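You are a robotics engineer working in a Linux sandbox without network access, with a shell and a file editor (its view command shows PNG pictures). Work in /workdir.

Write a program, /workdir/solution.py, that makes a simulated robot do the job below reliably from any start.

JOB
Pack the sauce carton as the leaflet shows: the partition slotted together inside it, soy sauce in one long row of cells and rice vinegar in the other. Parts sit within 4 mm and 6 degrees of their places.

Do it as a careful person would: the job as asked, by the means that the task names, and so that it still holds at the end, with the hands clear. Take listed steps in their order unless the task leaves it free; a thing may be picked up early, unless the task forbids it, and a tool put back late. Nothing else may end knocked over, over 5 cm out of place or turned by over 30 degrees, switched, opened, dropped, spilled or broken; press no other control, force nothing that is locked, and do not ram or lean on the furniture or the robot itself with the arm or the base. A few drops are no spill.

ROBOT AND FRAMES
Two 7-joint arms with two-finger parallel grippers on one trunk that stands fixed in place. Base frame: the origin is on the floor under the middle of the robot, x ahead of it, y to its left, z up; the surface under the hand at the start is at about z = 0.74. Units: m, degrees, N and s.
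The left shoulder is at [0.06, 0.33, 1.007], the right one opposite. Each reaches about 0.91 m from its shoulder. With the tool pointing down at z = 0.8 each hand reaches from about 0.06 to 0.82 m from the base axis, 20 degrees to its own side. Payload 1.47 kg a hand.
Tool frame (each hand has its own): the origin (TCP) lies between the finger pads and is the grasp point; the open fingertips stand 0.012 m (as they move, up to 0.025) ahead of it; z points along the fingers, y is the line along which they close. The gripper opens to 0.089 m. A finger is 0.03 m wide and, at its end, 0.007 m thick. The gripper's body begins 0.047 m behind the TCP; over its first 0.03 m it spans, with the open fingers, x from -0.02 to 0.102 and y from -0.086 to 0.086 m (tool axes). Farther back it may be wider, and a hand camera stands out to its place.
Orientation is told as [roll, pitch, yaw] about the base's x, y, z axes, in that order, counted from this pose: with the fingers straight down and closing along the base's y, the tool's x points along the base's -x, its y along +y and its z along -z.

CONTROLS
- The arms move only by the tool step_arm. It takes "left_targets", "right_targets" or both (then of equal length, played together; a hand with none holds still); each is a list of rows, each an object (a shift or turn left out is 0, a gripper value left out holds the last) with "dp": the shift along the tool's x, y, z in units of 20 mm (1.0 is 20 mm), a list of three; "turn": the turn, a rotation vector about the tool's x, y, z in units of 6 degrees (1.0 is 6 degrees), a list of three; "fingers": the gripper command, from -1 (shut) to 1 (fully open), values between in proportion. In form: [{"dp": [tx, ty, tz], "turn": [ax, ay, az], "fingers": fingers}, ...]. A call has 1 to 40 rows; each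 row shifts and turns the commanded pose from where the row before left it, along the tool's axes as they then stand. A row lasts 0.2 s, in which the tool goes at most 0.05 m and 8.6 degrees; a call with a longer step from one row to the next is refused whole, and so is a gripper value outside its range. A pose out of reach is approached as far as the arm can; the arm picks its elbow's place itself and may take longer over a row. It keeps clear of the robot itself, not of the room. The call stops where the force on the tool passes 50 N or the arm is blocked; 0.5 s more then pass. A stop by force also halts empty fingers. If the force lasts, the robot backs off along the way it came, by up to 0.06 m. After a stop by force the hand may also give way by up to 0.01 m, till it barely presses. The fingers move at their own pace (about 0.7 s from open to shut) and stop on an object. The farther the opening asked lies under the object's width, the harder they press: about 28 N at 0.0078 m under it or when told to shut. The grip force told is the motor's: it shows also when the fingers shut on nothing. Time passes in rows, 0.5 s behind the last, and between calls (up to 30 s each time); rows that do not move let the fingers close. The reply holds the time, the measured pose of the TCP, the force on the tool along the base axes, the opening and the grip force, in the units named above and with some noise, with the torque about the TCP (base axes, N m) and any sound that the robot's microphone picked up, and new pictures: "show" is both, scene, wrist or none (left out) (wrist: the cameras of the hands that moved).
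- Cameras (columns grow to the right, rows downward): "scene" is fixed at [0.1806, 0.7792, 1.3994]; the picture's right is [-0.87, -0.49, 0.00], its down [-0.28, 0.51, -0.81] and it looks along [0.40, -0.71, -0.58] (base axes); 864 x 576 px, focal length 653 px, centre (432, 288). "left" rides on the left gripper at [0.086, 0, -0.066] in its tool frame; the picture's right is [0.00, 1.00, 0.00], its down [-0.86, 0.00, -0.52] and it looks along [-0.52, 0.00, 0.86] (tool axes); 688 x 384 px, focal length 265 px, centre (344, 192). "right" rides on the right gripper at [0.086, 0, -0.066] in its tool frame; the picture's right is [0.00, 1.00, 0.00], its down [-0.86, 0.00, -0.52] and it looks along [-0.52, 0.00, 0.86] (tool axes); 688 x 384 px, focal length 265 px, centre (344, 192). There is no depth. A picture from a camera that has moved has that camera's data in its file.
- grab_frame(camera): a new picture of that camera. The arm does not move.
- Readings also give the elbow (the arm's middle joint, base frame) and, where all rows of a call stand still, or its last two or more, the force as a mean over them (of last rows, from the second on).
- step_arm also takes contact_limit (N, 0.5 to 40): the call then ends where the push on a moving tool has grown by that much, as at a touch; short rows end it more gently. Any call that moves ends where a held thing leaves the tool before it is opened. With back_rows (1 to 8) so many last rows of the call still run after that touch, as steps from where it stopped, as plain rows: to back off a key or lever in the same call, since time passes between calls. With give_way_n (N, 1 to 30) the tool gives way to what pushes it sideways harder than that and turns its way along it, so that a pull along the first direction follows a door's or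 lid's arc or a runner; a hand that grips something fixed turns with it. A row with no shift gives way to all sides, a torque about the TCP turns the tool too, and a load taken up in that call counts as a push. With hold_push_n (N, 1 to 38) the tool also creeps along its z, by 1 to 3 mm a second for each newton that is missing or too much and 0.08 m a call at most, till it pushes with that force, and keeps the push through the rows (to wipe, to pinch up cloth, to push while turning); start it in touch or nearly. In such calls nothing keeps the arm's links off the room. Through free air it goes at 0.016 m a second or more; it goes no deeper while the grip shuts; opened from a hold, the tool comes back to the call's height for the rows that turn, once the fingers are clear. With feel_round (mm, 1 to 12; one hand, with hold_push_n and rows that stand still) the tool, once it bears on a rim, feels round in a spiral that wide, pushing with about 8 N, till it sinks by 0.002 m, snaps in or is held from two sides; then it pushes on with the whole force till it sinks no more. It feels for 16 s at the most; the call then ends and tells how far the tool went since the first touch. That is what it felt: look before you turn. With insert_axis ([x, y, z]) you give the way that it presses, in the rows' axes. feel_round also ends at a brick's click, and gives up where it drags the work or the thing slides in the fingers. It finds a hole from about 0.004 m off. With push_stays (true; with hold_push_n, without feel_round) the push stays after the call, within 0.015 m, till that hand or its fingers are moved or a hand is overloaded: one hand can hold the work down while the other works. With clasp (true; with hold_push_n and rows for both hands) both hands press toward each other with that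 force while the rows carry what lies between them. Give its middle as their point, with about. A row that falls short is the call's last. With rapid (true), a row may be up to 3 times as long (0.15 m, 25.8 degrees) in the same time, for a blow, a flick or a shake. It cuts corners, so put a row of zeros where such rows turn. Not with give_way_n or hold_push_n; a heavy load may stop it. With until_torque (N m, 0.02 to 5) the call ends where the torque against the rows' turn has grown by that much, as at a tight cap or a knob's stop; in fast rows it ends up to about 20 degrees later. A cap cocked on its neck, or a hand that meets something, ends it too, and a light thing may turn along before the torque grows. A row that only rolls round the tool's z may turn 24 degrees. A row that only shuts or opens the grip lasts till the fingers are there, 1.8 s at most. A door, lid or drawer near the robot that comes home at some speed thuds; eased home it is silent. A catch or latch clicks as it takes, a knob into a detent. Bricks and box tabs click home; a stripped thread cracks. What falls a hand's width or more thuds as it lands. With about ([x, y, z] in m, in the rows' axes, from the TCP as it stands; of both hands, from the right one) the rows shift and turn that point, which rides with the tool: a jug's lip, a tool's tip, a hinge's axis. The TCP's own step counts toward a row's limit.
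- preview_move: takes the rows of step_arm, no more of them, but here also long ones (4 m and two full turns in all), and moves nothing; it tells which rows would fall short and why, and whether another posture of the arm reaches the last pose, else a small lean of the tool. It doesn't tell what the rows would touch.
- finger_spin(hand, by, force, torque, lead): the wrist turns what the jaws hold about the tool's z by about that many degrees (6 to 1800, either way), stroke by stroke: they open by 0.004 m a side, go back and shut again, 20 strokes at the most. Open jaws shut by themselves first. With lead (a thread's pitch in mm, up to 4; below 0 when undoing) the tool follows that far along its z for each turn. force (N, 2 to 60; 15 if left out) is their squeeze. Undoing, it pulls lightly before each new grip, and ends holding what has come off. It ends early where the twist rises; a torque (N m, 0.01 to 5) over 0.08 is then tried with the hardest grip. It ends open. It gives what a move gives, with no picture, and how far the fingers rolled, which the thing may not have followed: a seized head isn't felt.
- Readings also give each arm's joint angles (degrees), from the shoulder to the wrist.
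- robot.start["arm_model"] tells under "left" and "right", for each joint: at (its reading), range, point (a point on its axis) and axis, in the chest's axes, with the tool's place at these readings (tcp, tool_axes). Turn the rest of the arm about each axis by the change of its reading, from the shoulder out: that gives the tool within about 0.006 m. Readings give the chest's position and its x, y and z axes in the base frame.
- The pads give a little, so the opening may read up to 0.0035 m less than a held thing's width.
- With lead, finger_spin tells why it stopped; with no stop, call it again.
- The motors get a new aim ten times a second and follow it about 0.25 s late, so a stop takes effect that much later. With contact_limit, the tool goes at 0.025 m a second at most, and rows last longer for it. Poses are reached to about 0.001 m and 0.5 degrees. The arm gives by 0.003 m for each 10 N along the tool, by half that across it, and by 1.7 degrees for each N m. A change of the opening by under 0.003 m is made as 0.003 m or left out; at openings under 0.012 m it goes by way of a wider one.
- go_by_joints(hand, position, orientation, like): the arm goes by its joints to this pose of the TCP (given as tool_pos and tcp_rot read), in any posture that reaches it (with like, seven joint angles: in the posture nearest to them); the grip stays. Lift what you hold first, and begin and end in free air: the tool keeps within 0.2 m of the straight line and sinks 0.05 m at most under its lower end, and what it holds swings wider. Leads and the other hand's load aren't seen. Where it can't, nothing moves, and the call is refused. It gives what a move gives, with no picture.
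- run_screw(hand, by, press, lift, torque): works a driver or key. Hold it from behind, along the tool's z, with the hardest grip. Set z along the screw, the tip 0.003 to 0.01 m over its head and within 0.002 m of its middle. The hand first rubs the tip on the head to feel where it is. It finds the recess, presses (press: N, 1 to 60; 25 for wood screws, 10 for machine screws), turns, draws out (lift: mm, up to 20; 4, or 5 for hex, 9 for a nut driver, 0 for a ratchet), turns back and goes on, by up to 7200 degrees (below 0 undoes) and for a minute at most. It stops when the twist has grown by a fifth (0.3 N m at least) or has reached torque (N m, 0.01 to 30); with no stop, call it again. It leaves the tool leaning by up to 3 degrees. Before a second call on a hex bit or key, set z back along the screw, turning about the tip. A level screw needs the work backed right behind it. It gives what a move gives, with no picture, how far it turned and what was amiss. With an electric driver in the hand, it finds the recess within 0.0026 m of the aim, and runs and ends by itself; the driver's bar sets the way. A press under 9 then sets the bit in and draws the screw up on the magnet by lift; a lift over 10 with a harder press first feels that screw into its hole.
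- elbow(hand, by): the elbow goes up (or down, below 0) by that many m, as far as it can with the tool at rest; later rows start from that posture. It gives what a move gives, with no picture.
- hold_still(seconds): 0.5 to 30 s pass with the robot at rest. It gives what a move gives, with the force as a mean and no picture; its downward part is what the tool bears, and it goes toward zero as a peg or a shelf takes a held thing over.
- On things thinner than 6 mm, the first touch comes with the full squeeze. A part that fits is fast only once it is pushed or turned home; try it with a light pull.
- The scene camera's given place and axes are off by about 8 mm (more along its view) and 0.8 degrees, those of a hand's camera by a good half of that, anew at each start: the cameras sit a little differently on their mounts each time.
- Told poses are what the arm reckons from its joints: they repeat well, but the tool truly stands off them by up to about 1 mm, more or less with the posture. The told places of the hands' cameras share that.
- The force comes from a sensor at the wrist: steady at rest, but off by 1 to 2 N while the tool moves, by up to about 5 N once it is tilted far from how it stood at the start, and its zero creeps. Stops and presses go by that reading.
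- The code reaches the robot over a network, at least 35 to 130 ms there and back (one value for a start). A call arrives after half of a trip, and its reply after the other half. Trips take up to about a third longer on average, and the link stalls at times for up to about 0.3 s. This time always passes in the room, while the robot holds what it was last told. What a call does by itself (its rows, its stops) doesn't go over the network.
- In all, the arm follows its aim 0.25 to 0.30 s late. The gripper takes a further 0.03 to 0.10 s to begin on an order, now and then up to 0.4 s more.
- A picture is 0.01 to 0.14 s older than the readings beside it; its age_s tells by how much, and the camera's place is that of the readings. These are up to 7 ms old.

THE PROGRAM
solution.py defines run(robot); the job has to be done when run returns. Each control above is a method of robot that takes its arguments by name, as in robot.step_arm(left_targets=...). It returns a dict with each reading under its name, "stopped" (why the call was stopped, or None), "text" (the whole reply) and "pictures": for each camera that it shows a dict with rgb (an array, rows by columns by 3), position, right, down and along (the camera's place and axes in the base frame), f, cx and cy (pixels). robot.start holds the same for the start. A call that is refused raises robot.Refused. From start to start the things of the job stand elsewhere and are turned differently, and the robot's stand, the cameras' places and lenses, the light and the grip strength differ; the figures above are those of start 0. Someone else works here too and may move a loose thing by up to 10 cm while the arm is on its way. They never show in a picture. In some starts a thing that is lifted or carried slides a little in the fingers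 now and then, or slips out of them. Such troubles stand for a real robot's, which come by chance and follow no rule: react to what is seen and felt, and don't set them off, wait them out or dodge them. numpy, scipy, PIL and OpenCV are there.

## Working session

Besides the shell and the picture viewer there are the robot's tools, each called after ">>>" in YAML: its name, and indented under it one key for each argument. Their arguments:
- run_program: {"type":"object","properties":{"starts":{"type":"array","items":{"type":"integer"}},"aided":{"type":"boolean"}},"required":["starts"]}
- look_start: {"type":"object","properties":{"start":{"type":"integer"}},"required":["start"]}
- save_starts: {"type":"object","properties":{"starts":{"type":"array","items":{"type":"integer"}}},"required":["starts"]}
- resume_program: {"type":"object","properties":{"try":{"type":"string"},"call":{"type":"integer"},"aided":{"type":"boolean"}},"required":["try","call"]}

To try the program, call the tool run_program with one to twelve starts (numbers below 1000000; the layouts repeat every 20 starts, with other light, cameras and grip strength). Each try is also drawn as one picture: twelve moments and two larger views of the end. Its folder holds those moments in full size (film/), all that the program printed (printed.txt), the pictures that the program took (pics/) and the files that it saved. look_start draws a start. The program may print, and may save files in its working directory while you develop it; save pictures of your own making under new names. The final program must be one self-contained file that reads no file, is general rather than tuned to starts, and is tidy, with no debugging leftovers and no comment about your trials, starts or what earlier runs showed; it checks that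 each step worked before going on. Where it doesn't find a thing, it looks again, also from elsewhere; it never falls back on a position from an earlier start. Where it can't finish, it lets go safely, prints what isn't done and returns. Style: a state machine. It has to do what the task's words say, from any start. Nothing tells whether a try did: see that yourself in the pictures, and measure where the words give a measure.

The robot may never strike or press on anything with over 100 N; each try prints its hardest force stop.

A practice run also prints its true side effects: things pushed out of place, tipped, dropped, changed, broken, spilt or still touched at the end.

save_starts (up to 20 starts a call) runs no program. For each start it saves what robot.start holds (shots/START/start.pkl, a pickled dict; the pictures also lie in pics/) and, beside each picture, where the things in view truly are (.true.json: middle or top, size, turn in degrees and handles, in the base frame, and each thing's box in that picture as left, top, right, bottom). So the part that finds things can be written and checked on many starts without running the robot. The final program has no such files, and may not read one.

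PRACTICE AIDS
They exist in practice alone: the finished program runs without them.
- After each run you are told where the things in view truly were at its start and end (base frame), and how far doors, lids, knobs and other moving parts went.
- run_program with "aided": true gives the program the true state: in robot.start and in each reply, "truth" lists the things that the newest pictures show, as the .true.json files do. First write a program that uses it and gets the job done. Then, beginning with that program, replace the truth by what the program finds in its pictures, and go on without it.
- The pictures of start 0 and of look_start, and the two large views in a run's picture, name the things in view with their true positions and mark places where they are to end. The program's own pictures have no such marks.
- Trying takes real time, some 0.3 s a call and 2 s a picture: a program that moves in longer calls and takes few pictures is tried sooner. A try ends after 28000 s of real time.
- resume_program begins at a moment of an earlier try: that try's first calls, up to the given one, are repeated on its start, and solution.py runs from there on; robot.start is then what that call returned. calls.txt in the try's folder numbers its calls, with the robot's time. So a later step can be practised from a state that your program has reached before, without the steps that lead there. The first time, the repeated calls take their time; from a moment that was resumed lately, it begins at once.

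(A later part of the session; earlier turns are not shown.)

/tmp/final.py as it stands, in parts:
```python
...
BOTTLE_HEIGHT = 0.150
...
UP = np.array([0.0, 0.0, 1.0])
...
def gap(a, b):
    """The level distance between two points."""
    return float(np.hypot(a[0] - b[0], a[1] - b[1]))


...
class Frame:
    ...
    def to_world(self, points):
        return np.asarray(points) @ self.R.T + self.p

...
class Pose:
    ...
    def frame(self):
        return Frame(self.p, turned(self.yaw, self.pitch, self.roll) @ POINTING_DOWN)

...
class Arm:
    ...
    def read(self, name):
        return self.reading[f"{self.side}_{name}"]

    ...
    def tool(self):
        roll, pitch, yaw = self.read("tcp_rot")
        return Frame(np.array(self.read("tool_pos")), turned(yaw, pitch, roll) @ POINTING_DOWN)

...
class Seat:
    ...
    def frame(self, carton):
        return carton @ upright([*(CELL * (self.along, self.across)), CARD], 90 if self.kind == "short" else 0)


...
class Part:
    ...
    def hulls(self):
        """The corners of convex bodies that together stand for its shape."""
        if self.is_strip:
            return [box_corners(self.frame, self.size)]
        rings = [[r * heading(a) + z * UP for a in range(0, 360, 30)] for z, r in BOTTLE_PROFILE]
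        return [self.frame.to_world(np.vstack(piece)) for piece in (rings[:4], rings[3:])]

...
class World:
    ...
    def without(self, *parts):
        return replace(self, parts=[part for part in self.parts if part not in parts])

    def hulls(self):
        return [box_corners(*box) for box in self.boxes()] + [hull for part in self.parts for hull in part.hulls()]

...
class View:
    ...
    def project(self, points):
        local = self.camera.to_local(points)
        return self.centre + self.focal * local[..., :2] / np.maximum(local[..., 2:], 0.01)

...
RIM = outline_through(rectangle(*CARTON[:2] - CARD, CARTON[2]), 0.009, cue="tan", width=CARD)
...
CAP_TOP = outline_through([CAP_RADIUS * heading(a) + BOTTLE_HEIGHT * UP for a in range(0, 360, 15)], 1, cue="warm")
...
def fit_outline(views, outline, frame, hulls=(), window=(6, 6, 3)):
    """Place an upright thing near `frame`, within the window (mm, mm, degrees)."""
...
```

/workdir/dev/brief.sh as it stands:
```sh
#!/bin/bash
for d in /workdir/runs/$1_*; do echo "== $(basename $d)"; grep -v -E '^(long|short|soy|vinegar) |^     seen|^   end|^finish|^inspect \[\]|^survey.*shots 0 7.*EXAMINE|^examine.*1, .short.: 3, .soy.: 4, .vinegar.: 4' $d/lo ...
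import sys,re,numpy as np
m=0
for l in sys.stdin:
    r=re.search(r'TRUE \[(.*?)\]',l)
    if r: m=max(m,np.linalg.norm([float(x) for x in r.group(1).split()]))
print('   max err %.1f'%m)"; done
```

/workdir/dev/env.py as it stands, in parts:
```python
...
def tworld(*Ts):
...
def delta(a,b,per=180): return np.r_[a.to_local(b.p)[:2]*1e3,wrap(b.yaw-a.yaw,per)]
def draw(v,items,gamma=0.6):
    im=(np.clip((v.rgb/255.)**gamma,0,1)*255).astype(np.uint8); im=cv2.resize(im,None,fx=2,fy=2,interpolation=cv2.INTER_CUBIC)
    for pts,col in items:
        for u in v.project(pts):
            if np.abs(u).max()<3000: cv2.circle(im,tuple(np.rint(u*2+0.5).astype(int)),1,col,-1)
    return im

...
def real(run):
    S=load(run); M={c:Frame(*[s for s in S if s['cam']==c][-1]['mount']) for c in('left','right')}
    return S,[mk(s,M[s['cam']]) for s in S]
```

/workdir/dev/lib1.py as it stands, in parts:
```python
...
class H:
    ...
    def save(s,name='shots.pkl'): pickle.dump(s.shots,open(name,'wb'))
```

>>> run_program:
  starts: [120,121,122,123]
  aided: true

```text
start 120: the program ran to its end; ended at 560 s after 289 calls; force stops 0; side effects: none; picture: runs/023_start120/film.png
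truly, at the start (base frame, m): open sauce carton middle [0.552, 0.093, 0.773], turned -92.0 degrees; long partition strip middle [0.558, 0.373, 0.795], turned -84.0 degrees; short partition strip middle [0.504, 0.309, 0.795], turned -84.0 degrees; short partition strip middle [0.616, 0.437, 0.795], turned -84.0 degrees; short partition strip middle [0.437, 0.419, 0.795], turned -84.0 degrees; soy sauce bottle middle [0.683, 0.085, 0.815], turned 11.0 degrees; soy sauce bottle middle [0.597, -0.27, 0.815], turned 43.0 degrees; soy sauce bottle middle [0.388, -0.099, 0.815], turned -134.0 degrees; soy sauce bottle middle [0.428, 0.098, 0.815], turned -21.0 degrees; rice vinegar bottle middle [0.677, -0.181, 0.815], turned 83.0 degrees; rice vinegar bottle middle [0.51, -0.094, 0.815], turned 28.0 degrees; rice vinegar bottle middle [0.709, -0.288, 0.815], turned -13.0 degrees; rice vinegar bottle middle [0.627, -0.071, 0.815], turned 166.0 degrees; strip holder middle [0.533, 0.37, 0.753], turned -84.0 degrees; leaflet middle [0.848, 0.112, 0.873], turned -90.0 degrees
truly, at the end (base frame, m): open sauce carton middle [0.552, 0.093, 0.773], turned -92.0 degrees; long partition strip middle [0.552, 0.092, 0.789], turned 88.0 degrees; short partition strip middle [0.552, 0.093, 0.789], turned 0.0 degrees; short partition strip middle [0.554, 0.149, 0.789], turned 178.0 degrees; short partition strip middle [0.549, 0.036, 0.789], turned 179.0 degrees; soy sauce bottle middle [0.582, 0.121, 0.819], turned 18.0 degrees; soy sauce bottle middle [0.573, -0.093, 0.817], turned 56.0 degrees; soy sauce bottle middle [0.579, 0.064, 0.819], turned -132.0 degrees; soy sauce bottle middle [0.584, 0.175, 0.819], turned -27.0 degrees; rice vinegar bottle middle [0.677, -0.181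, 0.815], turned 83.0 degrees; rice vinegar bottle middle [0.51, -0.094, 0.815], turned 28.0 degrees; rice vinegar bottle middle [0.709, -0.288, 0.815], turned -13.0 degrees; rice vinegar bottle middle [0.627, -0.071, 0.815], turned 166.0 degrees; strip holder middle [0.533, 0.37, 0.753], turned -84.0 degrees
CARRY: the right arm did not get to its pose: dropped on purpose
Not done: the next soy sauce bottle was not found; 1 x soy sauce bottle not packed; 4 x rice vinegar bottle not packed

start 121: the program ran to its end; ended at 691 s after 355 calls; force stops 0; side effects: none; picture: runs/023_start121/film.png
truly, at the start (base frame, m): open sauce carton middle [0.627, 0.09, 0.773], turned 77.0 degrees; long partition strip middle [0.562, 0.368, 0.795], turned -92.0 degrees; short partition strip middle [0.5, 0.311, 0.795], turned -92.0 degrees; short partition strip middle [0.629, 0.424, 0.795], turned -92.0 degrees; short partition strip middle [0.449, 0.429, 0.795], turned -92.0 degrees; soy sauce bottle middle [0.482, -0.005, 0.815], turned 28.0 degrees; soy sauce bottle middle [0.472, -0.266, 0.815], turned -9.0 degrees; soy sauce bottle middle [0.593, -0.191, 0.815], turned 25.0 degrees; soy sauce bottle middle [0.415, -0.407, 0.815], turned 141.0 degrees; rice vinegar bottle middle [0.563, -0.108, 0.815], turned 3.0 degrees; rice vinegar bottle middle [0.818, -0.315, 0.815], turned 178.0 degrees; rice vinegar bottle middle [0.661, -0.271, 0.815], turned 98.0 degrees; rice vinegar bottle middle [0.71, -0.144, 0.815], turned 57.0 degrees; strip holder middle [0.537, 0.368, 0.753], turned -92.0 degrees
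truly, at the end (base frame, m): open sauce carton middle [0.628, 0.089, 0.773], turned 77.0 degrees; long partition strip middle [0.629, 0.089, 0.789], turned 77.0 degrees; short partition strip middle [0.629, 0.09, 0.789], turned 167.0 degrees; short partition strip middle [0.616, 0.034, 0.789], turned 167.0 degrees; short partition strip middle [0.641, 0.144, 0.789], turned 167.0 degrees; soy sauce bottle middle [0.673, 0.167, 0.819], turned 29.0 degrees; soy sauce bottle middle [0.668, -0.09, 0.764], turned -88.0 degrees; soy sauce bottle middle [0.663, 0.111, 0.819], turned 47.0 degrees; soy sauce bottle middle [0.651, 0.055, 0.819], turned -174.0 degrees; rice vinegar bottle middle [0.467, -0.1, 0.764], turned 87.0 degrees; rice vinegar bottle middle [0.818, -0.315, 0.815], turned 178.0 degrees; rice vinegar bottle middle [0.661, -0.271, 0.815], turned 98.0 degrees; rice vinegar bottle middle [0.71, -0.144, 0.815], turned 57.0 degrees; strip holder middle [0.537, 0.368, 0.753], turned -92.0 degrees
CARRY: the right arm did not get to its pose: dropped on purpose
CARRY: the right arm did not get to its pose: dropped on purpose
Not done: the next soy sauce bottle is out of reach; 1 x soy sauce bottle not packed; 4 x rice vinegar bottle not packed

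start 122: the program ran to its end; ended at 787 s after 457 calls; force stops 0; side effects: none; picture: runs/023_start122/film.png
truly, at the start (base frame, m): open sauce carton middle [0.39, -0.095, 0.773], turned -143.0 degrees; long partition strip middle [0.522, 0.229, 0.795], turned -75.0 degrees; short partition strip middle [0.478, 0.158, 0.795], turned -75.0 degrees; short partition strip middle [0.57, 0.302, 0.795], turned -75.0 degrees; short partition strip middle [0.396, 0.256, 0.795], turned -75.0 degrees; soy sauce bottle middle [0.565, -0.191, 0.815], turned 21.0 degrees; soy sauce bottle middle [0.518, -0.345, 0.815], turned -8.0 degrees; soy sauce bottle middle [0.353, -0.499, 0.815], turned -174.0 degrees; soy sauce bottle middle [0.41, -0.327, 0.815], turned -170.0 degrees; rice vinegar bottle middle [0.651, -0.332, 0.815], turned -94.0 degrees; rice vinegar bottle middle [0.427, -0.526, 0.815], turned -91.0 degrees; rice vinegar bottle middle [0.571, -0.49, 0.815], turned 61.0 degrees; rice vinegar bottle middle [0.296, -0.343, 0.815], turned 146.0 degrees; strip holder middle [0.497, 0.223, 0.753], turned -75.0 degrees; leaflet middle [0.795, -0.084, 0.873], turned -92.0 degrees
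truly, at the end (base frame, m): open sauce carton middle [0.388, -0.097, 0.773], turned -143.0 degrees; long partition strip middle [0.389, -0.096, 0.789], turned 37.0 degrees; short partition strip middle [0.388, -0.096, 0.789], turned -53.0 degrees; short partition strip middle [0.433, -0.063, 0.789], turned -54.0 degrees; short partition strip middle [0.343, -0.13, 0.789], turned -53.0 degrees; soy sauce bottle middle [0.472, -0.069, 0.819], turned 38.0 degrees; soy sauce bottle middle [0.381, -0.137, 0.819], turned 25.0 degrees; soy sauce bottle middle [0.338, -0.169, 0.819], turned -120.0 degrees; soy sauce bottle middle [0.427, -0.103, 0.819], turned -138.0 degrees; rice vinegar bottle middle [0.396, -0.057, 0.819], turned -55.0 degrees; rice vinegar bottle middle [0.348, -0.091, 0.819], turned -23.0 degrees; rice vinegar bottle middle [0.303, -0.124, 0.819], turned 128.0 degrees; rice vinegar bottle middle [0.439, -0.025, 0.819], turned -171.0 degrees
CARRY: the right arm did not get to its pose: dropped on purpose
CHECK: the soy sauce bottle is off its place
CHECK: the soy sauce bottle is off its place
CHECK: the rice vinegar bottle is off its place
CARRY: the right arm did not get to its pose: dropped on purpose
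The carton is packed.

start 123: the program ran to its end; ended at 696 s after 403 calls; force stops 0; side effects: none; picture: runs/023_start123/film.png
truly, at the start (base frame, m): open sauce carton middle [0.593, 0.008, 0.773], turned -100.0 degrees; long partition strip middle [0.56, 0.354, 0.795], turned -67.0 degrees; short partition strip middle [0.527, 0.277, 0.795], turned -67.0 degrees; short partition strip middle [0.597, 0.432, 0.795], turned -67.0 degrees; short partition strip middle [0.431, 0.363, 0.795], turned -67.0 degrees; soy sauce bottle middle [0.396, -0.247, 0.815], turned 0.0 degrees; soy sauce bottle middle [0.764, -0.321, 0.815], turned 154.0 degrees; soy sauce bottle middle [0.465, -0.124, 0.815], turned 106.0 degrees; soy sauce bottle middle [0.446, -0.33, 0.815], turned -109.0 degrees; rice vinegar bottle middle [0.71, -0.464, 0.815], turned -9.0 degrees; rice vinegar bottle middle [0.402, 0.004, 0.815], turned -128.0 degrees; rice vinegar bottle middle [0.6, -0.214, 0.815], turned -173.0 degrees; rice vinegar bottle middle [0.451, -0.489, 0.815], turned -136.0 degrees
truly, at the end (base frame, m): open sauce carton middle [0.594, 0.01, 0.773], turned -100.0 degrees; long partition strip middle [0.593, 0.01, 0.789], turned -100.0 degrees; short partition strip middle [0.593, 0.009, 0.789], turned -10.0 degrees; short partition strip middle [0.602, 0.065, 0.789], turned -9.0 degrees; short partition strip middle [0.584, -0.045, 0.789], turned -10.0 degrees; soy sauce bottle middle [0.626, 0.033, 0.819], turned 30.0 degrees; soy sauce bottle middle [0.608, -0.078, 0.819], turned 178.0 degrees; soy sauce bottle middle [0.636, 0.088, 0.819], turned 115.0 degrees; soy sauce bottle middle [0.617, -0.022, 0.819], turned -80.0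 degrees; rice vinegar bottle middle [0.562, -0.012, 0.819], turned 35.0 degrees; rice vinegar bottle middle [0.577, 0.098, 0.819], turned -133.0 degrees; rice vinegar bottle middle [0.572, 0.043, 0.819], turned -150.0 degrees; rice vinegar bottle middle [0.552, -0.068, 0.819], turned -86.0 degrees; strip holder middle [0.536, 0.344, 0.753], turned -67.0 degrees
CARRY: the right arm did not get to its pose: dropped on purpose
CARRY: the right arm did not get to its pose: dropped on purpose
The carton is packed.
```

```bash
cd /workdir && dev/brief.sh 023 190 | grep -v -E "^choose -> SURVEY|carry slide|recover"
```

```text
== 023_start120
    stand looks 4
       ['heard: thud']
   DROP soy row 8 [0.577 0.006 1.075] call 216
  !! carry t=374.8 call 216 shot 57: Setback('the right arm did not get to its pose: dropped on purpose') [0.577 0.006 1.075]
survey t 411.1 cpu 4.6 shots 58 65 carton (array([0.551, 0.093]), -92) {'long': 0, 'short': 0, 'soy': 0, 'vinegar': 4} packed 7 lying 0 leaflet True -> EXAMINE
examine t 429.3 cpu 6.3 shots 66 68 carton (array([0.552, 0.093]), -92) {'long': 0, 'short': 0, 'soy': 0, 'vinegar': 4} packed 7 lying 0 leaflet True -> CHOOSE
   FALLEN soy sauce bottle [0.573, -0.093, 0.817] yaw 56.0 tilt 15 call 242
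survey t 468.1 cpu 5.3 shots 69 74 carton (array([0.551, 0.093]), -92) {'long': 0, 'short': 0, 'soy': 0, 'vinegar': 4} packed 7 lying 0 leaflet True -> EXAMINE
examine t 488.1 cpu 7.8 shots 75 77 carton (array([0.551, 0.092]), -92) {'long': 0, 'short': 0, 'soy': 0, 'vinegar': 4} packed 7 lying 0 leaflet True -> CHOOSE
survey t 526.9 cpu 5.9 shots 78 83 carton (array([0.551, 0.091]), -92) {'long': 0, 'short': 0, 'soy': 0, 'vinegar': 4} packed 7 lying 0 leaflet True -> EXAMINE
examine t 545.4 cpu 9.0 shots 84 86 carton (array([0.552, 0.093]), -92) {'long': 0, 'short': 0, 'soy': 0, 'vinegar': 4} packed 7 lying 0 leaflet True -> CHOOSE
choose -> FINISH t 545.4 ['the next soy sauce bottle was not found']
peak MB 493
   max err 1.6
== 023_start121
       ['heard: thud']
   DROP soy row 6 [ 0.559 -0.105  1.075] call 192
  !! carry t=328.4 call 192 shot 51: Setback('the right arm did not get to its pose: dropped on purpose') [ 0.559 -0.105  1.075]
survey t 363.0 cpu 4.6 shots 52 59 carton (array([0.628, 0.089]), -103) {'long': 0, 'short': 0, 'soy': 1, 'vinegar': 4} packed 6 lying 0 leaflet True -> EXAMINE
examine t 381.4 cpu 4.3 shots 60 62 carton (array([0.628, 0.089]), -103) {'long': 0, 'short': 0, 'soy': 2, 'vinegar': 4} packed 6 lying 0 leaflet True -> CHOOSE
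       ['heard: thud']
   DROP soy row 6 [ 0.614 -0.013  1.075] call 233
  !! carry t=408.6 call 233 shot 65: Setback('the right arm did not get to its pose: dropped on purpose') [ 0.614 -0.013  1.075]
survey t 445.3 cpu 4.7 shots 66 73 carton (array([0.628, 0.089]), -103) {'long': 0, 'short': 0, 'soy': 1, 'vinegar': 4} packed 6 lying 0 leaflet True -> EXAMINE
examine t 464.2 cpu 8.1 shots 74 76 carton (array([0.628, 0.089]), -103) {'long': 0, 'short': 0, 'soy': 2, 'vinegar': 4} packed 6 lying 2 leaflet True -> CHOOSE
   FALLEN soy sauce bottle [0.668, -0.09, 0.764] yaw -88.0 tilt 90 call 262
   FALLEN rice vinegar bottle [0.467, -0.1, 0.764] yaw 87.0 tilt 90 call 262
survey t 539.8 cpu 4.7 shots 82 89 carton (array([0.628, 0.089]), -103) {'long': 0, 'short': 0, 'soy': 1, 'vinegar': 4} packed 7 lying 2 leaflet True -> EXAMINE
examine t 557.4 cpu 8.1 shots 90 92 carton (array([0.628, 0.089]), -103) {'long': 0, 'short': 0, 'soy': 1, 'vinegar': 4} packed 7 lying 2 leaflet True -> CHOOSE
survey t 595.7 cpu 5.2 shots 93 98 carton (array([0.628, 0.089]), -103) {'long': 0, 'short': 0, 'soy': 1, 'vinegar': 4} packed 7 lying 2 leaflet True -> EXAMINE
examine t 615.5 cpu 9.5 shots 99 101 carton (array([0.628, 0.089]), -103) {'long': 0, 'short': 0, 'soy': 1, 'vinegar': 4} packed 7 lying 2 leaflet True -> CHOOSE
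survey t 656.1 cpu 5.3 shots 102 107 carton (array([0.628, 0.089]), -103) {'long': 0, 'short': 0, 'soy': 1, 'vinegar': 4} packed 7 lying 2 leaflet True -> EXAMINE
examine t 673.3 cpu 10.7 shots 108 110 carton (array([0.628, 0.089]), -103) {'long': 0, 'short': 0, 'soy': 1, 'vinegar': 4} packed 7 lying 2 leaflet True -> CHOOSE
choose -> FINISH t 673.3 ['the next soy sauce bottle is out of reach']
peak MB 506
   max err 2.5
== 023_start122
   DROP soy row 1 [ 0.354 -0.499  1.05 ] call 209
  !! carry t=359.3 call 209 shot 56: Setback('the right arm did not get to its pose: dropped on purpose') [ 0.354 -0.499  1.05 ]
survey t 390.6 cpu 4.4 shots 57 63 carton (array([ 0.388, -0.097]), -143) {'long': 0, 'short': 0, 'soy': 0, 'vinegar': 4} packed 7 lying 0 leaflet True -> EXAMINE
examine t 409.3 cpu 4.3 shots 64 66 carton (array([ 0.388, -0.097]), -143) {'long': 0, 'short': 0, 'soy': 1, 'vinegar': 4} packed 7 lying 0 leaflet True -> CHOOSE
       ['heard: thud']
   DROP vinegar row 4 [ 0.504 -0.398  1.074] call 396
  !! carry t=666.5 call 396 shot 111: Setback('the right arm did not get to its pose: dropped on purpose') [ 0.504 -0.398  1.074]
survey t 701.7 cpu 4.3 shots 112 118 carton (array([ 0.388, -0.096]), -143) {'long': 0, 'short': 0, 'soy': 0, 'vinegar': 0} packed 11 lying 0 leaflet True -> EXAMINE
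examine t 721.3 cpu 3.7 shots 119 121 carton (array([ 0.388, -0.097]), -143) {'long': 0, 'short': 0, 'soy': 0, 'vinegar': 1} packed 11 lying 0 leaflet True -> CHOOSE
peak MB 360
   max err 3.8
== 023_start123
    stand looks 6
       ['heard: thud']
   DROP soy row 3 [ 0.465 -0.164  1.032] call 194
  !! carry t=324.0 call 194 shot 49: Setback('the right arm did not get to its pose: dropped on purpose') [ 0.465 -0.164  1.032]
survey t 361.9 cpu 4.6 shots 50 57 carton (array([0.593, 0.009]), -100) {'long': 0, 'short': 0, 'soy': 2, 'vinegar': 4} packed 5 lying 0 leaflet True -> EXAMINE
examine t 379.8 cpu 4.4 shots 58 60 carton (array([0.592, 0.009]), -100) {'long': 0, 'short': 0, 'soy': 3, 'vinegar': 4} packed 5 lying 0 leaflet True -> CHOOSE
       ['heard: thud']
   DROP vinegar row 4 [0.521 0.067 1.03 ] call 288
  !! carry t=492.3 call 288 shot 78: Setback('the right arm did not get to its pose: dropped on purpose') [0.521 0.067 1.03 ]
survey t 528.0 cpu 4.6 shots 79 86 carton (array([0.593, 0.009]), -100) {'long': 0, 'short': 0, 'soy': 0, 'vinegar': 3} packed 8 lying 0 leaflet True -> EXAMINE
examine t 549.1 cpu 4.5 shots 87 89 carton (array([0.593, 0.009]), -100) {'long': 0, 'short': 0, 'soy': 0, 'vinegar': 4} packed 8 lying 0 leaflet True -> CHOOSE
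peak MB 359
   max err 3.9
```

View /workdir/runs/023_start120/film.png

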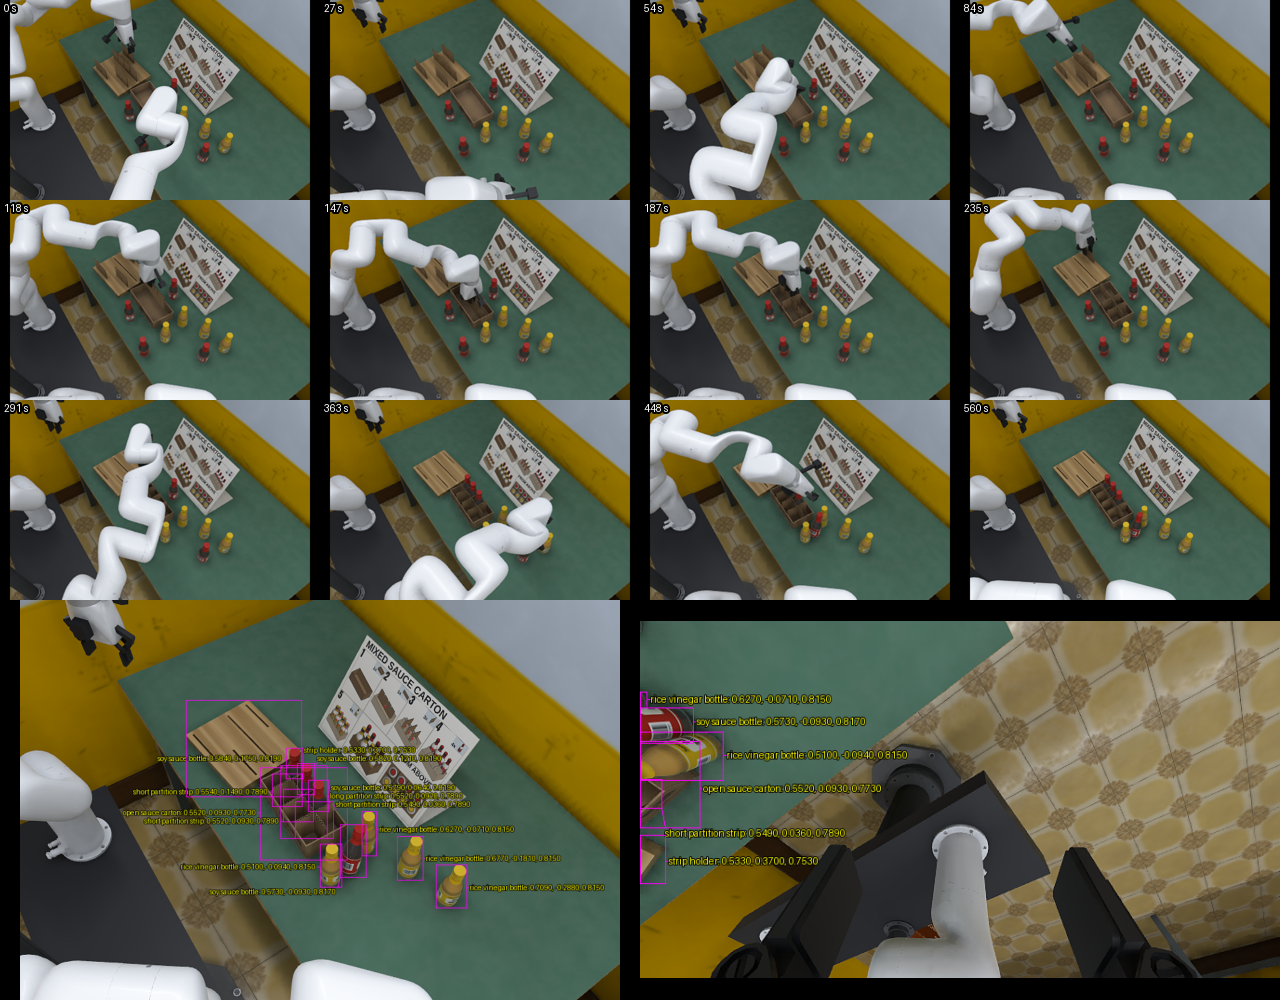

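```bash
cd /workdir && grep -v -E "^survey|^examine|recover|heard" runs/023_start122/log.txt | cut -c1-150 | head -60; grep -E "^   end" runs/023_start123/log.txt
```

```text
long [0.522 0.229] (0.0,) left pitch 0 wind 117 t 92.8 call 43 shot 16
    carry slide 4.3 tilt 0.0 score 0.96 INSERT shot 19
     seen [-0.   0.2] 0.1 TRUE [0. 0. 0.] tilt 0 yaw 0  
short [0.479 0.158] (0,) left pitch 0 wind 127 t 141.0 call 71 shot 24
     seen [0.  0.5] -0.1 TRUE [0. 0. 0.] tilt 0 yaw 0 proud -0.7[44.6 32.8] 
short [0.396 0.256] (1,) left pitch 0 wind 117 t 176.8 call 94 shot 29
     seen [-0.   1.6] 0.1 TRUE [-1.5  1.1  0. ] tilt 0 yaw 0 proud -0.4[44.4 33.4] 
short [0.57  0.302] (-1,) left pitch 0 wind 107 t 213.3 call 118 shot 34
     seen [ 0.  -1.1] 0.1 TRUE [ 0.1 -1.3  0. ] tilt 0 yaw 0 proud -0.5[44.1 32.8] 
soy [ 0.565 -0.191] (-1.5,) right pitch 0 wind 180 t 250.5 call 142 shot 39
     seen [ 0.6 -0.1] TRUE [ 0.4 -0.1  0. ] tilt 0  
soy [ 0.41  -0.326] (-0.5,) right pitch 0 wind 179 t 286.6 call 162 shot 44
     seen [0.6 0.1] TRUE [0.6 0.  0. ] tilt 0  
soy [ 0.517 -0.344] (0.5,) right pitch 0 wind 179 t 314.7 call 180 shot 49
     seen [ 3.3 -0.4] TRUE [ 3.7 -0.9  0. ] tilt 0  
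soy [ 0.353 -0.497] (1.5,) right pitch 0 wind 179 t 343.2 call 198 shot 54
   DROP soy row 1 [ 0.354 -0.499  1.05 ] call 209
  !! carry t=359.3 call 209 shot 56: Setback('the right arm did not get to its pose: dropped on purpose') [ 0.354 -0.499  1.05 ]
soy [ 0.355 -0.499] (1.5,) right pitch 0 wind 180 t 409.3 call 234 shot 67
     seen [-3.9  0.4] TRUE [ 0.3 -0.6  0. ] tilt 0  NOT SEATED
soy [ 0.338 -0.17 ] (1.5,) right pitch 0 wind 180 t 450.0 call 255 shot 72
     seen [-4.4 -0.6] TRUE [-0.3 -1.4  0. ] tilt 0  NOT SEATED
soy [ 0.338 -0.169] (1.5,) right pitch 0 wind 180 t 475.9 call 273 shot 77
    carry slide 0.0 tilt -0.8 score 0.42 CARRY shot 80
    carry slide 0.0 tilt -0.8 score 0.42 INSERT shot 82
soy [ 0.338 -0.169] (1.5,) right pitch 0 wind 180 t 506.4 call 295 shot 84
    carry slide 0.0 tilt -1.2 score 0.46 INSERT shot 87
     seen [-3.4  0. ] TRUE [-1.1 -0.8  0. ] tilt 0  
vinegar [ 0.296 -0.342] (-1.5,) right pitch 0 wind 179 t 532.4 call 313 shot 89
     seen [1.1 0.7] TRUE [0.3 1.4 0. ] tilt 0  
vinegar [ 0.651 -0.33 ] (-0.5,) right pitch 0 wind 179 t 561.1 call 331 shot 94
     seen [-1.7  0.8] TRUE [-2.3  1.1  0. ] tilt 0  
vinegar [ 0.428 -0.525] (0.5,) right pitch 0 wind 180 t 591.4 call 349 shot 99
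     seen [-3.6 -0.9] TRUE [-0.4 -1.4  0. ] tilt 0  NOT SEATED
vinegar [ 0.348 -0.09 ] (0.5,) right pitch 0 wind 150 t 622.7 call 367 shot 104
    carry slide 0.0 tilt -1.0 score 0.50 INSERT shot 107
     seen [-0.1 -0.6] TRUE [ 0.2 -0.6  0. ] tilt 0  
vinegar [ 0.571 -0.489] (1.5,) right pitch 0 wind 180 t 649.3 call 385 shot 109
   DROP vinegar row 4 [ 0.504 -0.398  1.074] call 396
  !! carry t=666.5 call 396 shot 111: Setback('the right arm did not get to its pose: dropped on purpose') [ 0.504 -0.398  1.074]
vinegar [ 0.569 -0.487] (1.5,) right pitch 0 wind 179 t 721.3 call 423 shot 122
     seen [ 0.4 -0.4] TRUE [-0.2 -1.3  0. ] tilt 0  
inspect [] shot 129
   end long seen [-0.   0.2] 0.1 TRUE [-1.4 -0.2  0. ] tilt 0 yaw 0
   end short seen [0.  0.5] -0.1 TRUE [-0.8  0.6  0. ] tilt 0 yaw 0
   end short seen [-0.   1.6] 0.1 TRUE [-0.7  0.5  0. ] tilt 0 yaw 0
   end short seen [ 0.  -1.1] 0.1 TRUE [-0.1  0.2  0. ] tilt 0 yaw 0
   end soy seen [ 0.6 -0.1] TRUE [ 0.4 -0.1  0. ] tilt 0
   end soy seen [0.6 0.1] TRUE [0.6 0.  0. ] tilt 0
   end soy seen [ 3.3 -0.4] TRUE [ 1.5 -0.5  0. ] tilt 0
   end soy seen [-3.4  0. ] TRUE [-1.1 -0.8  0. ] tilt 0
   end vinegar seen [1.1 0.7] TRUE [0.3 1.4 0. ] tilt 0
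   end vinegar seen [-1.7  0.8] TRUE [-2.3  1.1  0. ] tilt 0
   end vinegar seen [-0.1 -0.6] TRUE [ 0.2 -0.6  0. ] tilt 0
   end vinegar seen [ 0.4 -0.4] TRUE [-0.2 -1.3  0. ] tilt 0
finish -> DONE t 787.2 []
peak MB 360
   end long seen [-0.   0.2] 0.0 TRUE [ 0.2 -1.   0. ] tilt 0 yaw 0
   end short seen [-0.  -0.9] -0.9 TRUE [-0.8 -1.2  0. ] tilt 0 yaw 0
   end short seen [-0.  -0.4] -0.3 TRUE [-0.3  0.3  0. ] tilt 0 yaw 0
   end short seen [-0.  -0.5] 0.0 TRUE [-1.7 -0.7  0. ] tilt 0 yaw 1
   end soy seen [0.7 0.5] TRUE [ 0.3 -0.4  0. ] tilt 0
   end soy seen [0.7 0.2] TRUE [-0.1 -0.7  0. ] tilt 0
   end soy seen [0.3 0.4] TRUE [-0.6 -0.   0. ] tilt 0
   end soy seen [0.8 0.2] TRUE [-0.1  0.8  0. ] tilt 0
   end vinegar seen [ 0.8 -2.3] TRUE [ 0.7 -3.8  0. ] tilt 0
   end vinegar seen [0.5 1.1] TRUE [-0.6  0.9  0. ] tilt 0
   end vinegar seen [-0.7  0.9] TRUE [-0.9  0.6  0. ] tilt 0
   end vinegar seen [-0.8  0.2] TRUE [-0.3  0.4  0. ] tilt 0
```

```bash
cd /workdir && cat dev/shots.py | head -30; cat > /tmp/t1.py <<'EOF'
exec(open('dev/env.py').read())
S,V=real('runs/023_start122')
ims=[]
for i in (49,50,53,71,76,103):
    s,v=S[i],V[i]; W=tworld(s['truth'])
    p=min([p for p in W.parts if not p.is_strip],key=lambda p:gap(p.frame.p,v.tool.p))
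    fit=fit_outline([v],CAP_TOP,p.frame,W.without(p).hulls(),(8,8,0))
    print(i,s['tag'],np.round((fit.frame.p-p.frame.p)@v.tool.R*1e3,1),fit.seen,round(fit.support,2))
    im=draw(v,[(p.frame.to_world(CAP_TOP.points),(0,255,0)),(fit.frame.to_world(CAP_TOP.points),(0,0,255))],0.8)
    c=(v.project(p.frame.p+BOTTLE_HEIGHT*UP)*2).astype(int); c=np.clip(c,130,[1376-130,768-130])
    ims.append(cv2.resize(im[c[1]-130:c[1]+130,c[0]-130:c[0]+130],None,fx=1.6,fy=1.6))
cv2.imwrite('dev/v.jpg',np.vstack([np.hstack(ims[:3]),np.hstack(ims[3:])])[...,::-1])
EOF
python3 /tmp/t1.py
```

```text
import pickle,cv2,numpy as np,glob
def load(run):
    S=pickle.load(open(run+'/shots.pkl','rb'))
    for s in S:
        if s['pic']['rgb'].ndim<3: s['pic']['rgb']=cv2.imdecode(s['pic']['rgb'],1)
    return S
def sheet(ims,cols,out='dev/v.jpg',sc=1.0,labels=None):
    o=[]
    for i,im in enumerate(ims):
        im=cv2.resize(np.ascontiguousarray(im[:,:,::-1]),None,fx=sc,fy=sc,interpolation=cv2.INTER_CUBIC)
        if labels: cv2.putText(im,str(labels[i]),(5,15),0,0.5,(255,255,255),1)
        o.append(im)
    H=max(i.shape[0] for i in o);W=max(i.shape[1] for i in o)
    o=[cv2.copyMakeBorder(i,0,H-i.shape[0],0,W-i.shape[1],0) for i in o]
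    while len(o)%cols: o.append(np.zeros_like(o[0]))
    cv2.imwrite(out,np.vstack([np.hstack(o[i:i+cols]) for i in range(0,len(o),cols)]),[cv2.IMWRITE_JPEG_QUALITY,90])
49 pick soy [-0.3 -1.4 -0. ] 24 0.92
50 pick soy [-10.    5.3   0. ] 11 0.27
53 check soy [ 0.6 -0.6  0. ] 24 0.92
71 check soy [ 0.7 -0.1  0. ] 24 0.79
76 check soy [0.5 0.3 0. ] 24 0.71
103 check vinegar [ 0.3 -0.4 -0. ] 24 0.88
```

View /workdir/dev/v.jpg

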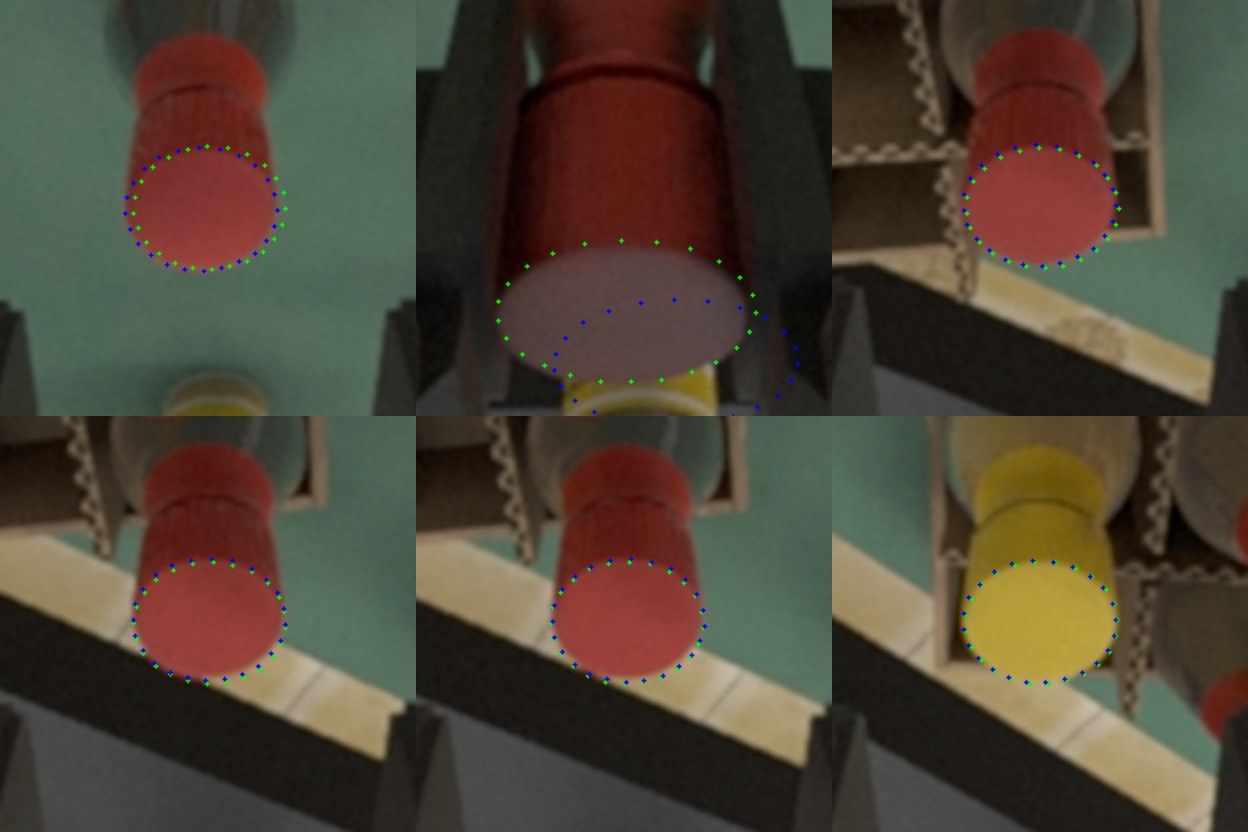

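```bash
cd /workdir && cat > /tmp/t2.py <<'EOF'
exec(open('dev/env.py').read())
S,V=real('runs/023_start122')
ims=[]
for i in range(39,108):
    s,v=S[i],V[i]
    if not s['tag'].startswith(('check','carry')): continue
    W=tworld(s['truth'])
    if not W.carton or gap(v.tool.p,W.carton.p)>0.13: continue
    fit=fit_outline([v],RIM,W.carton,W.hulls(),(6,6,3))
    print(i,s['tag'],np.round(delta(W.carton,fit.frame),1),fit.seen,round(fit.support,2),np.round(fit.doubt,2))
    if i in (52,71): ims.append(draw(v,[(fit.frame.to_world(RIM.points),(0,0,255))],0.8))
cv2.imwrite('dev/v.jpg',np.vstack(ims)[...,::-1])
EOF
python3 /tmp/t2.py
```

```text
42 carry soy [ 0.5 -1.2 -0.3] 31 0.97 [0.27 0.38 0.27]
43 check soy [ 0.1 -1.  -0.2] 50 0.94 [0.23 0.26 0.2 ]
47 carry soy [-0.2 -1.  -0.4] 42 0.93 [0.24 0.27 0.2 ]
48 check soy [-0.3 -0.9 -0.3] 55 0.96 [0.19 0.19 0.15]
52 carry soy [ 2.8 -0.7 -0.4] 35 0.88 [0.88 0.22 0.25]
53 check soy [-0.4 -0.8 -0.4] 41 0.95 [0.66 0.15 0.16]
70 carry soy [-0.3 -0.2 -0.3] 31 1.0 [0.56 0.23 0.28]
71 check soy [ 3.4 -0.6 -0.3] 34 0.87 [0.81 0.2  0.22]
74 carry soy [ 3.  -0.1 -0.3] 30 0.92 [0.71 0.22 0.26]
75 carry soy [-0.4 -0.7 -0.3] 32 1.0 [0.55 0.23 0.27]
76 check soy [ 3.4 -0.1 -0.3] 34 0.89 [0.67 0.21 0.22]
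79 carry soy [ 2.1 -0.1 -0.3] 30 0.92 [0.84 0.23 0.26]
80 carry soy [-0.5 -0.6 -0.3] 31 1.0 [0.55 0.23 0.27]
81 carry soy [-0.2 -0.6 -0.3] 31 1.0 [0.55 0.24 0.27]
82 carry soy [ 3.6 -0.5 -0.3] 30 0.86 [1.1  0.2  0.27]
83 check soy [-0.8 -0.5 -0.3] 33 0.85 [0.78 0.21 0.23]
86 carry soy [ 2.3 -0.2 -0.3] 30 0.93 [0.72 0.24 0.26]
87 carry soy [-0.4 -0.5 -0.3] 32 1.0 [0.56 0.22 0.27]
88 check soy [ 1.8 -0.3 -0.4] 34 0.84 [0.84 0.22 0.23]
92 carry vinegar [-0.1 -1.  -0.2] 19 0.87 [0.36 0.94 0.52]
93 check vinegar [-0.  -1.1 -0.3] 37 0.99 [0.27 0.27 0.19]
97 carry vinegar [-0.4 -0.9 -0.3] 21 1.0 [0.27 0.6  0.36]
98 check vinegar [-0.4 -1.  -0.3] 39 0.95 [0.21 0.23 0.17]
102 carry vinegar [ 0.  -0.8 -0.2] 15 1.0 [6.   0.32 0.4 ]
103 check vinegar [ 3.2 -0.8 -0.4] 20 0.8 [1.   0.3  0.36]
106 carry vinegar [ 1.6 -0.9 -0.1] 25 0.8 [1.85 0.2  0.2 ]
107 carry vinegar [-0.1 -0.8 -0.1] 25 0.96 [0.61 0.21 0.21]
```

View /workdir/dev/v.jpg

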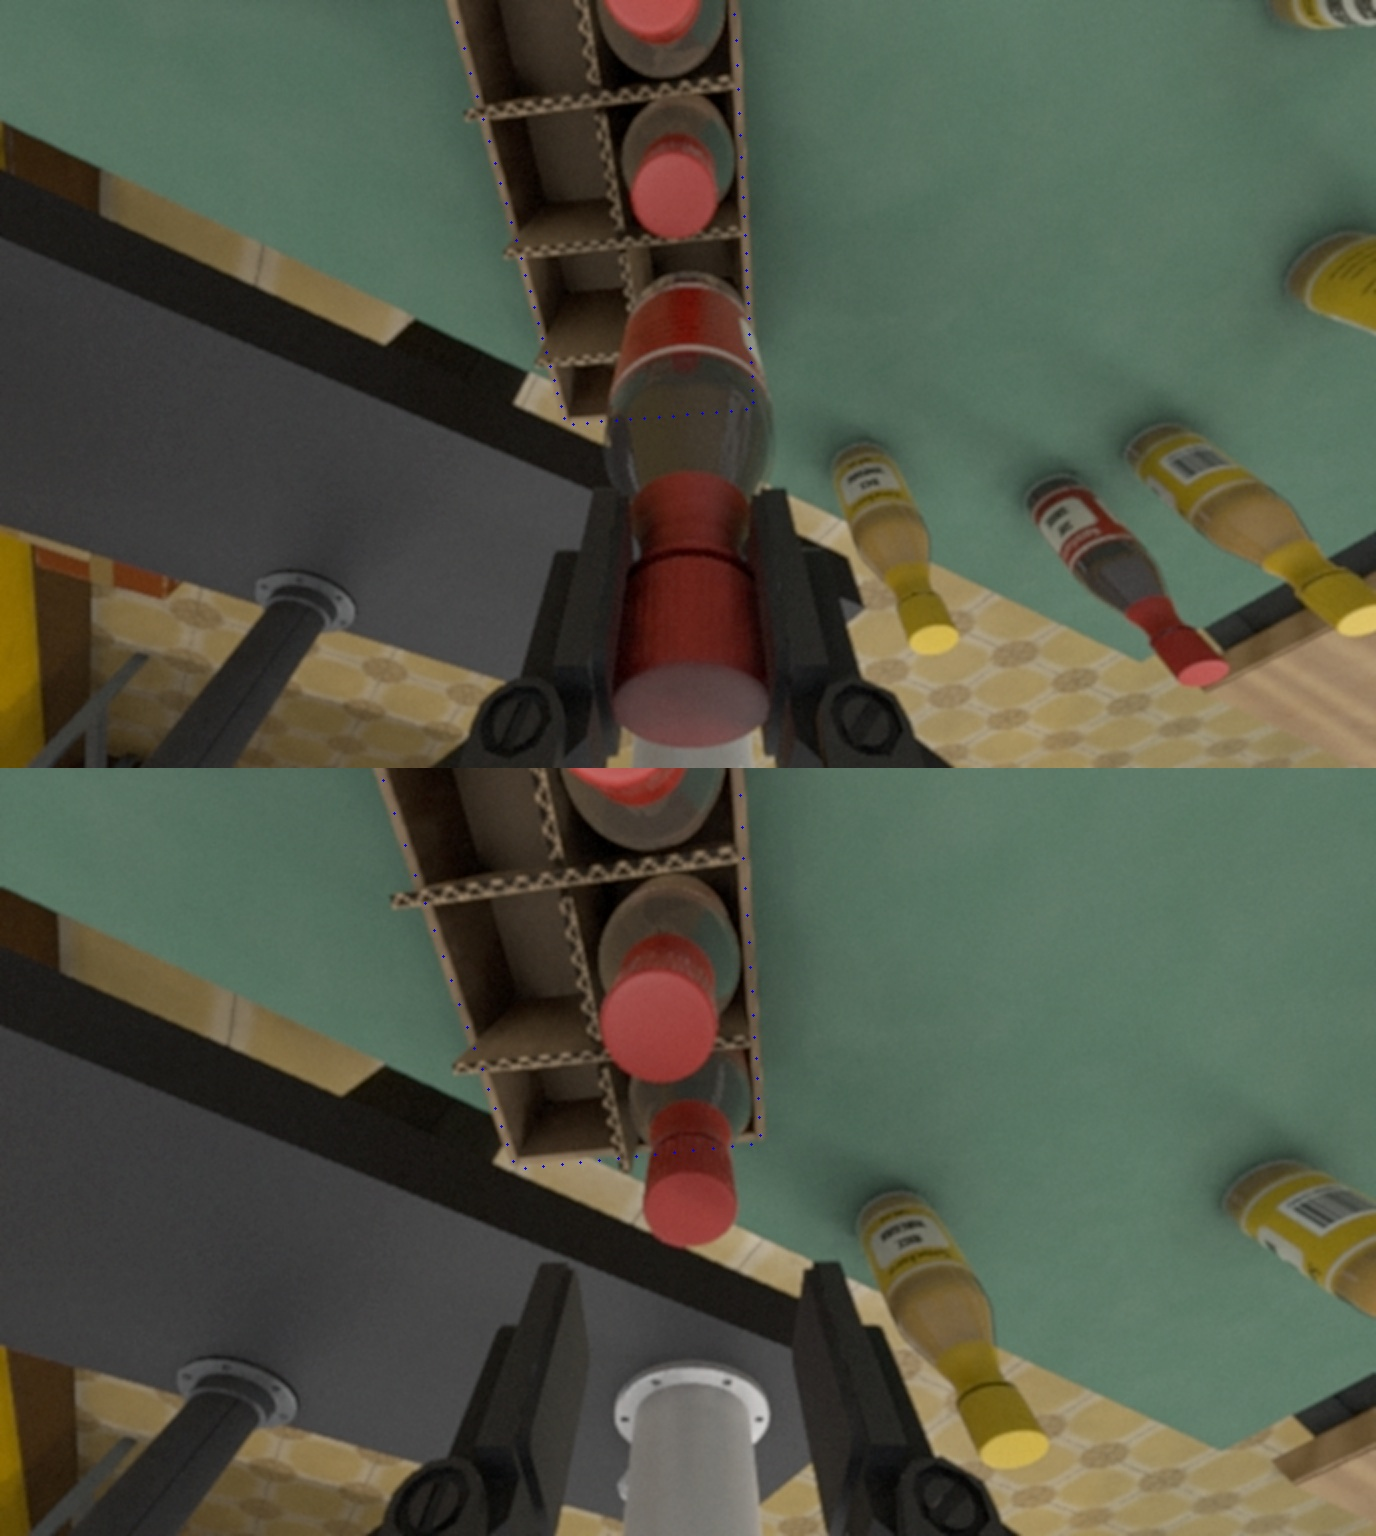

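```bash
cd /workdir && cat > /tmp/t3.py <<'EOF'
exec(open('dev/env.py').read())
rows=[]
for run in sorted(glob.glob('runs/02[23]_*')+glob.glob('runs/018_*')):
    S,V=real(run)
    for i,(s,v) in enumerate(zip(S,V)):
        if not s['tag'].startswith(('check','carry')): continue
        W=tworld(s['truth'])
        if not W.carton or gap(v.tool.p,W.carton.p)>0.13: continue
        fit=fit_outline([v],RIM,W.carton,W.hulls(),(6,6,3))
        rows.append([*delta(W.carton,fit.frame),*fit.doubt,fit.seen,fit.support,'long' in s['tag'] or 'short' in s['tag']])
R=np.array(rows); np.save('/tmp/refit.npy',R)
for k in range(3):
    print('axis',k)
    for a,b in ((0,.2),(.2,.3),(.3,.4),(.4,.5),(.5,.7),(.7,1),(1,2),(2,99)):
        m=(R[:,3+k]>=a)&(R[:,3+k]<b)
        if m.any(): print('  ',a,b,m.sum(),'strips',int(R[m,8].sum()),'rms %.2f max %.1f'%(np.sqrt((R[m,k]**2).mean()),np.abs(R[m,k]).max()))
print(np.sort(R[:,7])[:10],np.sort(R[:,6])[:10])
EOF
python3 /tmp/t3.py
```

```text
axis 0
   0 0.2 46 strips 42 rms 0.74 max 2.5
   0.2 0.3 126 strips 52 rms 0.61 max 2.3
   0.3 0.4 65 strips 2 rms 0.57 max 1.8
   0.4 0.5 18 strips 0 rms 0.52 max 1.1
   0.5 0.7 44 strips 12 rms 0.78 max 3.4
   0.7 1 26 strips 10 rms 1.43 max 3.4
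   1 2 17 strips 6 rms 1.75 max 3.6
   2 99 4 strips 0 rms 0.00 max 0.0
axis 1
   0 0.2 199 strips 124 rms 0.61 max 1.5
   0.2 0.3 91 strips 0 rms 0.69 max 1.4
   0.3 0.4 31 strips 0 rms 0.75 max 1.5
   0.4 0.5 16 strips 0 rms 0.54 max 1.3
   0.5 0.7 5 strips 0 rms 0.67 max 1.2
   0.7 1 3 strips 0 rms 0.79 max 1.0
   1 2 1 strips 0 rms 1.02 max 1.0
axis 2
   0 0.2 232 strips 124 rms 0.32 max 0.6
   0.2 0.3 70 strips 0 rms 0.29 max 0.5
   0.3 0.4 28 strips 0 rms 0.32 max 0.5
   0.4 0.5 13 strips 0 rms 0.37 max 0.5
   0.5 0.7 3 strips 0 rms 0.28 max 0.3
[0.8        0.8        0.81034483 0.81432155 0.82016091 0.82089552 0.82258065 0.82352941 0.82539683 0.83018868] [ 7.  9. 10. 11. 11. 12. 12. 12. 13. 13.]
```

```bash
cd /workdir && cat > /tmp/t3.py <<'EOF'
exec(open('dev/env.py').read())
ims=[]
for run in sorted(glob.glob('runs/02[23]_*')+glob.glob('runs/018_*')):
    S,V=real(run)
    for i,(s,v) in enumerate(zip(S,V)):
        if not s['tag'].startswith(('check','carry')): continue
        W=tworld(s['truth'])
        if not W.carton or gap(v.tool.p,W.carton.p)>0.13: continue
        fit=fit_outline([v],RIM,W.carton,W.hulls(),(6,6,3)); d=delta(W.carton,fit.frame)
        if abs(d[0])>1.45 and fit.doubt[0]<0.5: print(run,i,s['tag'],np.round(d,1),np.round(fit.doubt,2),fit.seen,round(fit.support,2),v.side)
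EOF
python3 /tmp/t3.py
```

```text
runs/018_start65 73 check soy [-1.8  1.5 -0.2] [0.33 0.16 0.15] 46 1.0 right
runs/018_start69 26 carry short [-1.5 -0.5  0.2] [0.2  0.12 0.1 ] 69 1.0 left
runs/023_start123 30 carry short [ 2.  -1.1  0.4] [0.19 0.12 0.1 ] 69 1.0 left
runs/023_start123 31 check short [ 2.5 -1.3  0.3] [0.18 0.09 0.08] 64 1.0 left
runs/023_start123 35 carry short [ 2.3 -1.3  0.3] [0.22 0.12 0.1 ] 70 1.0 left
```

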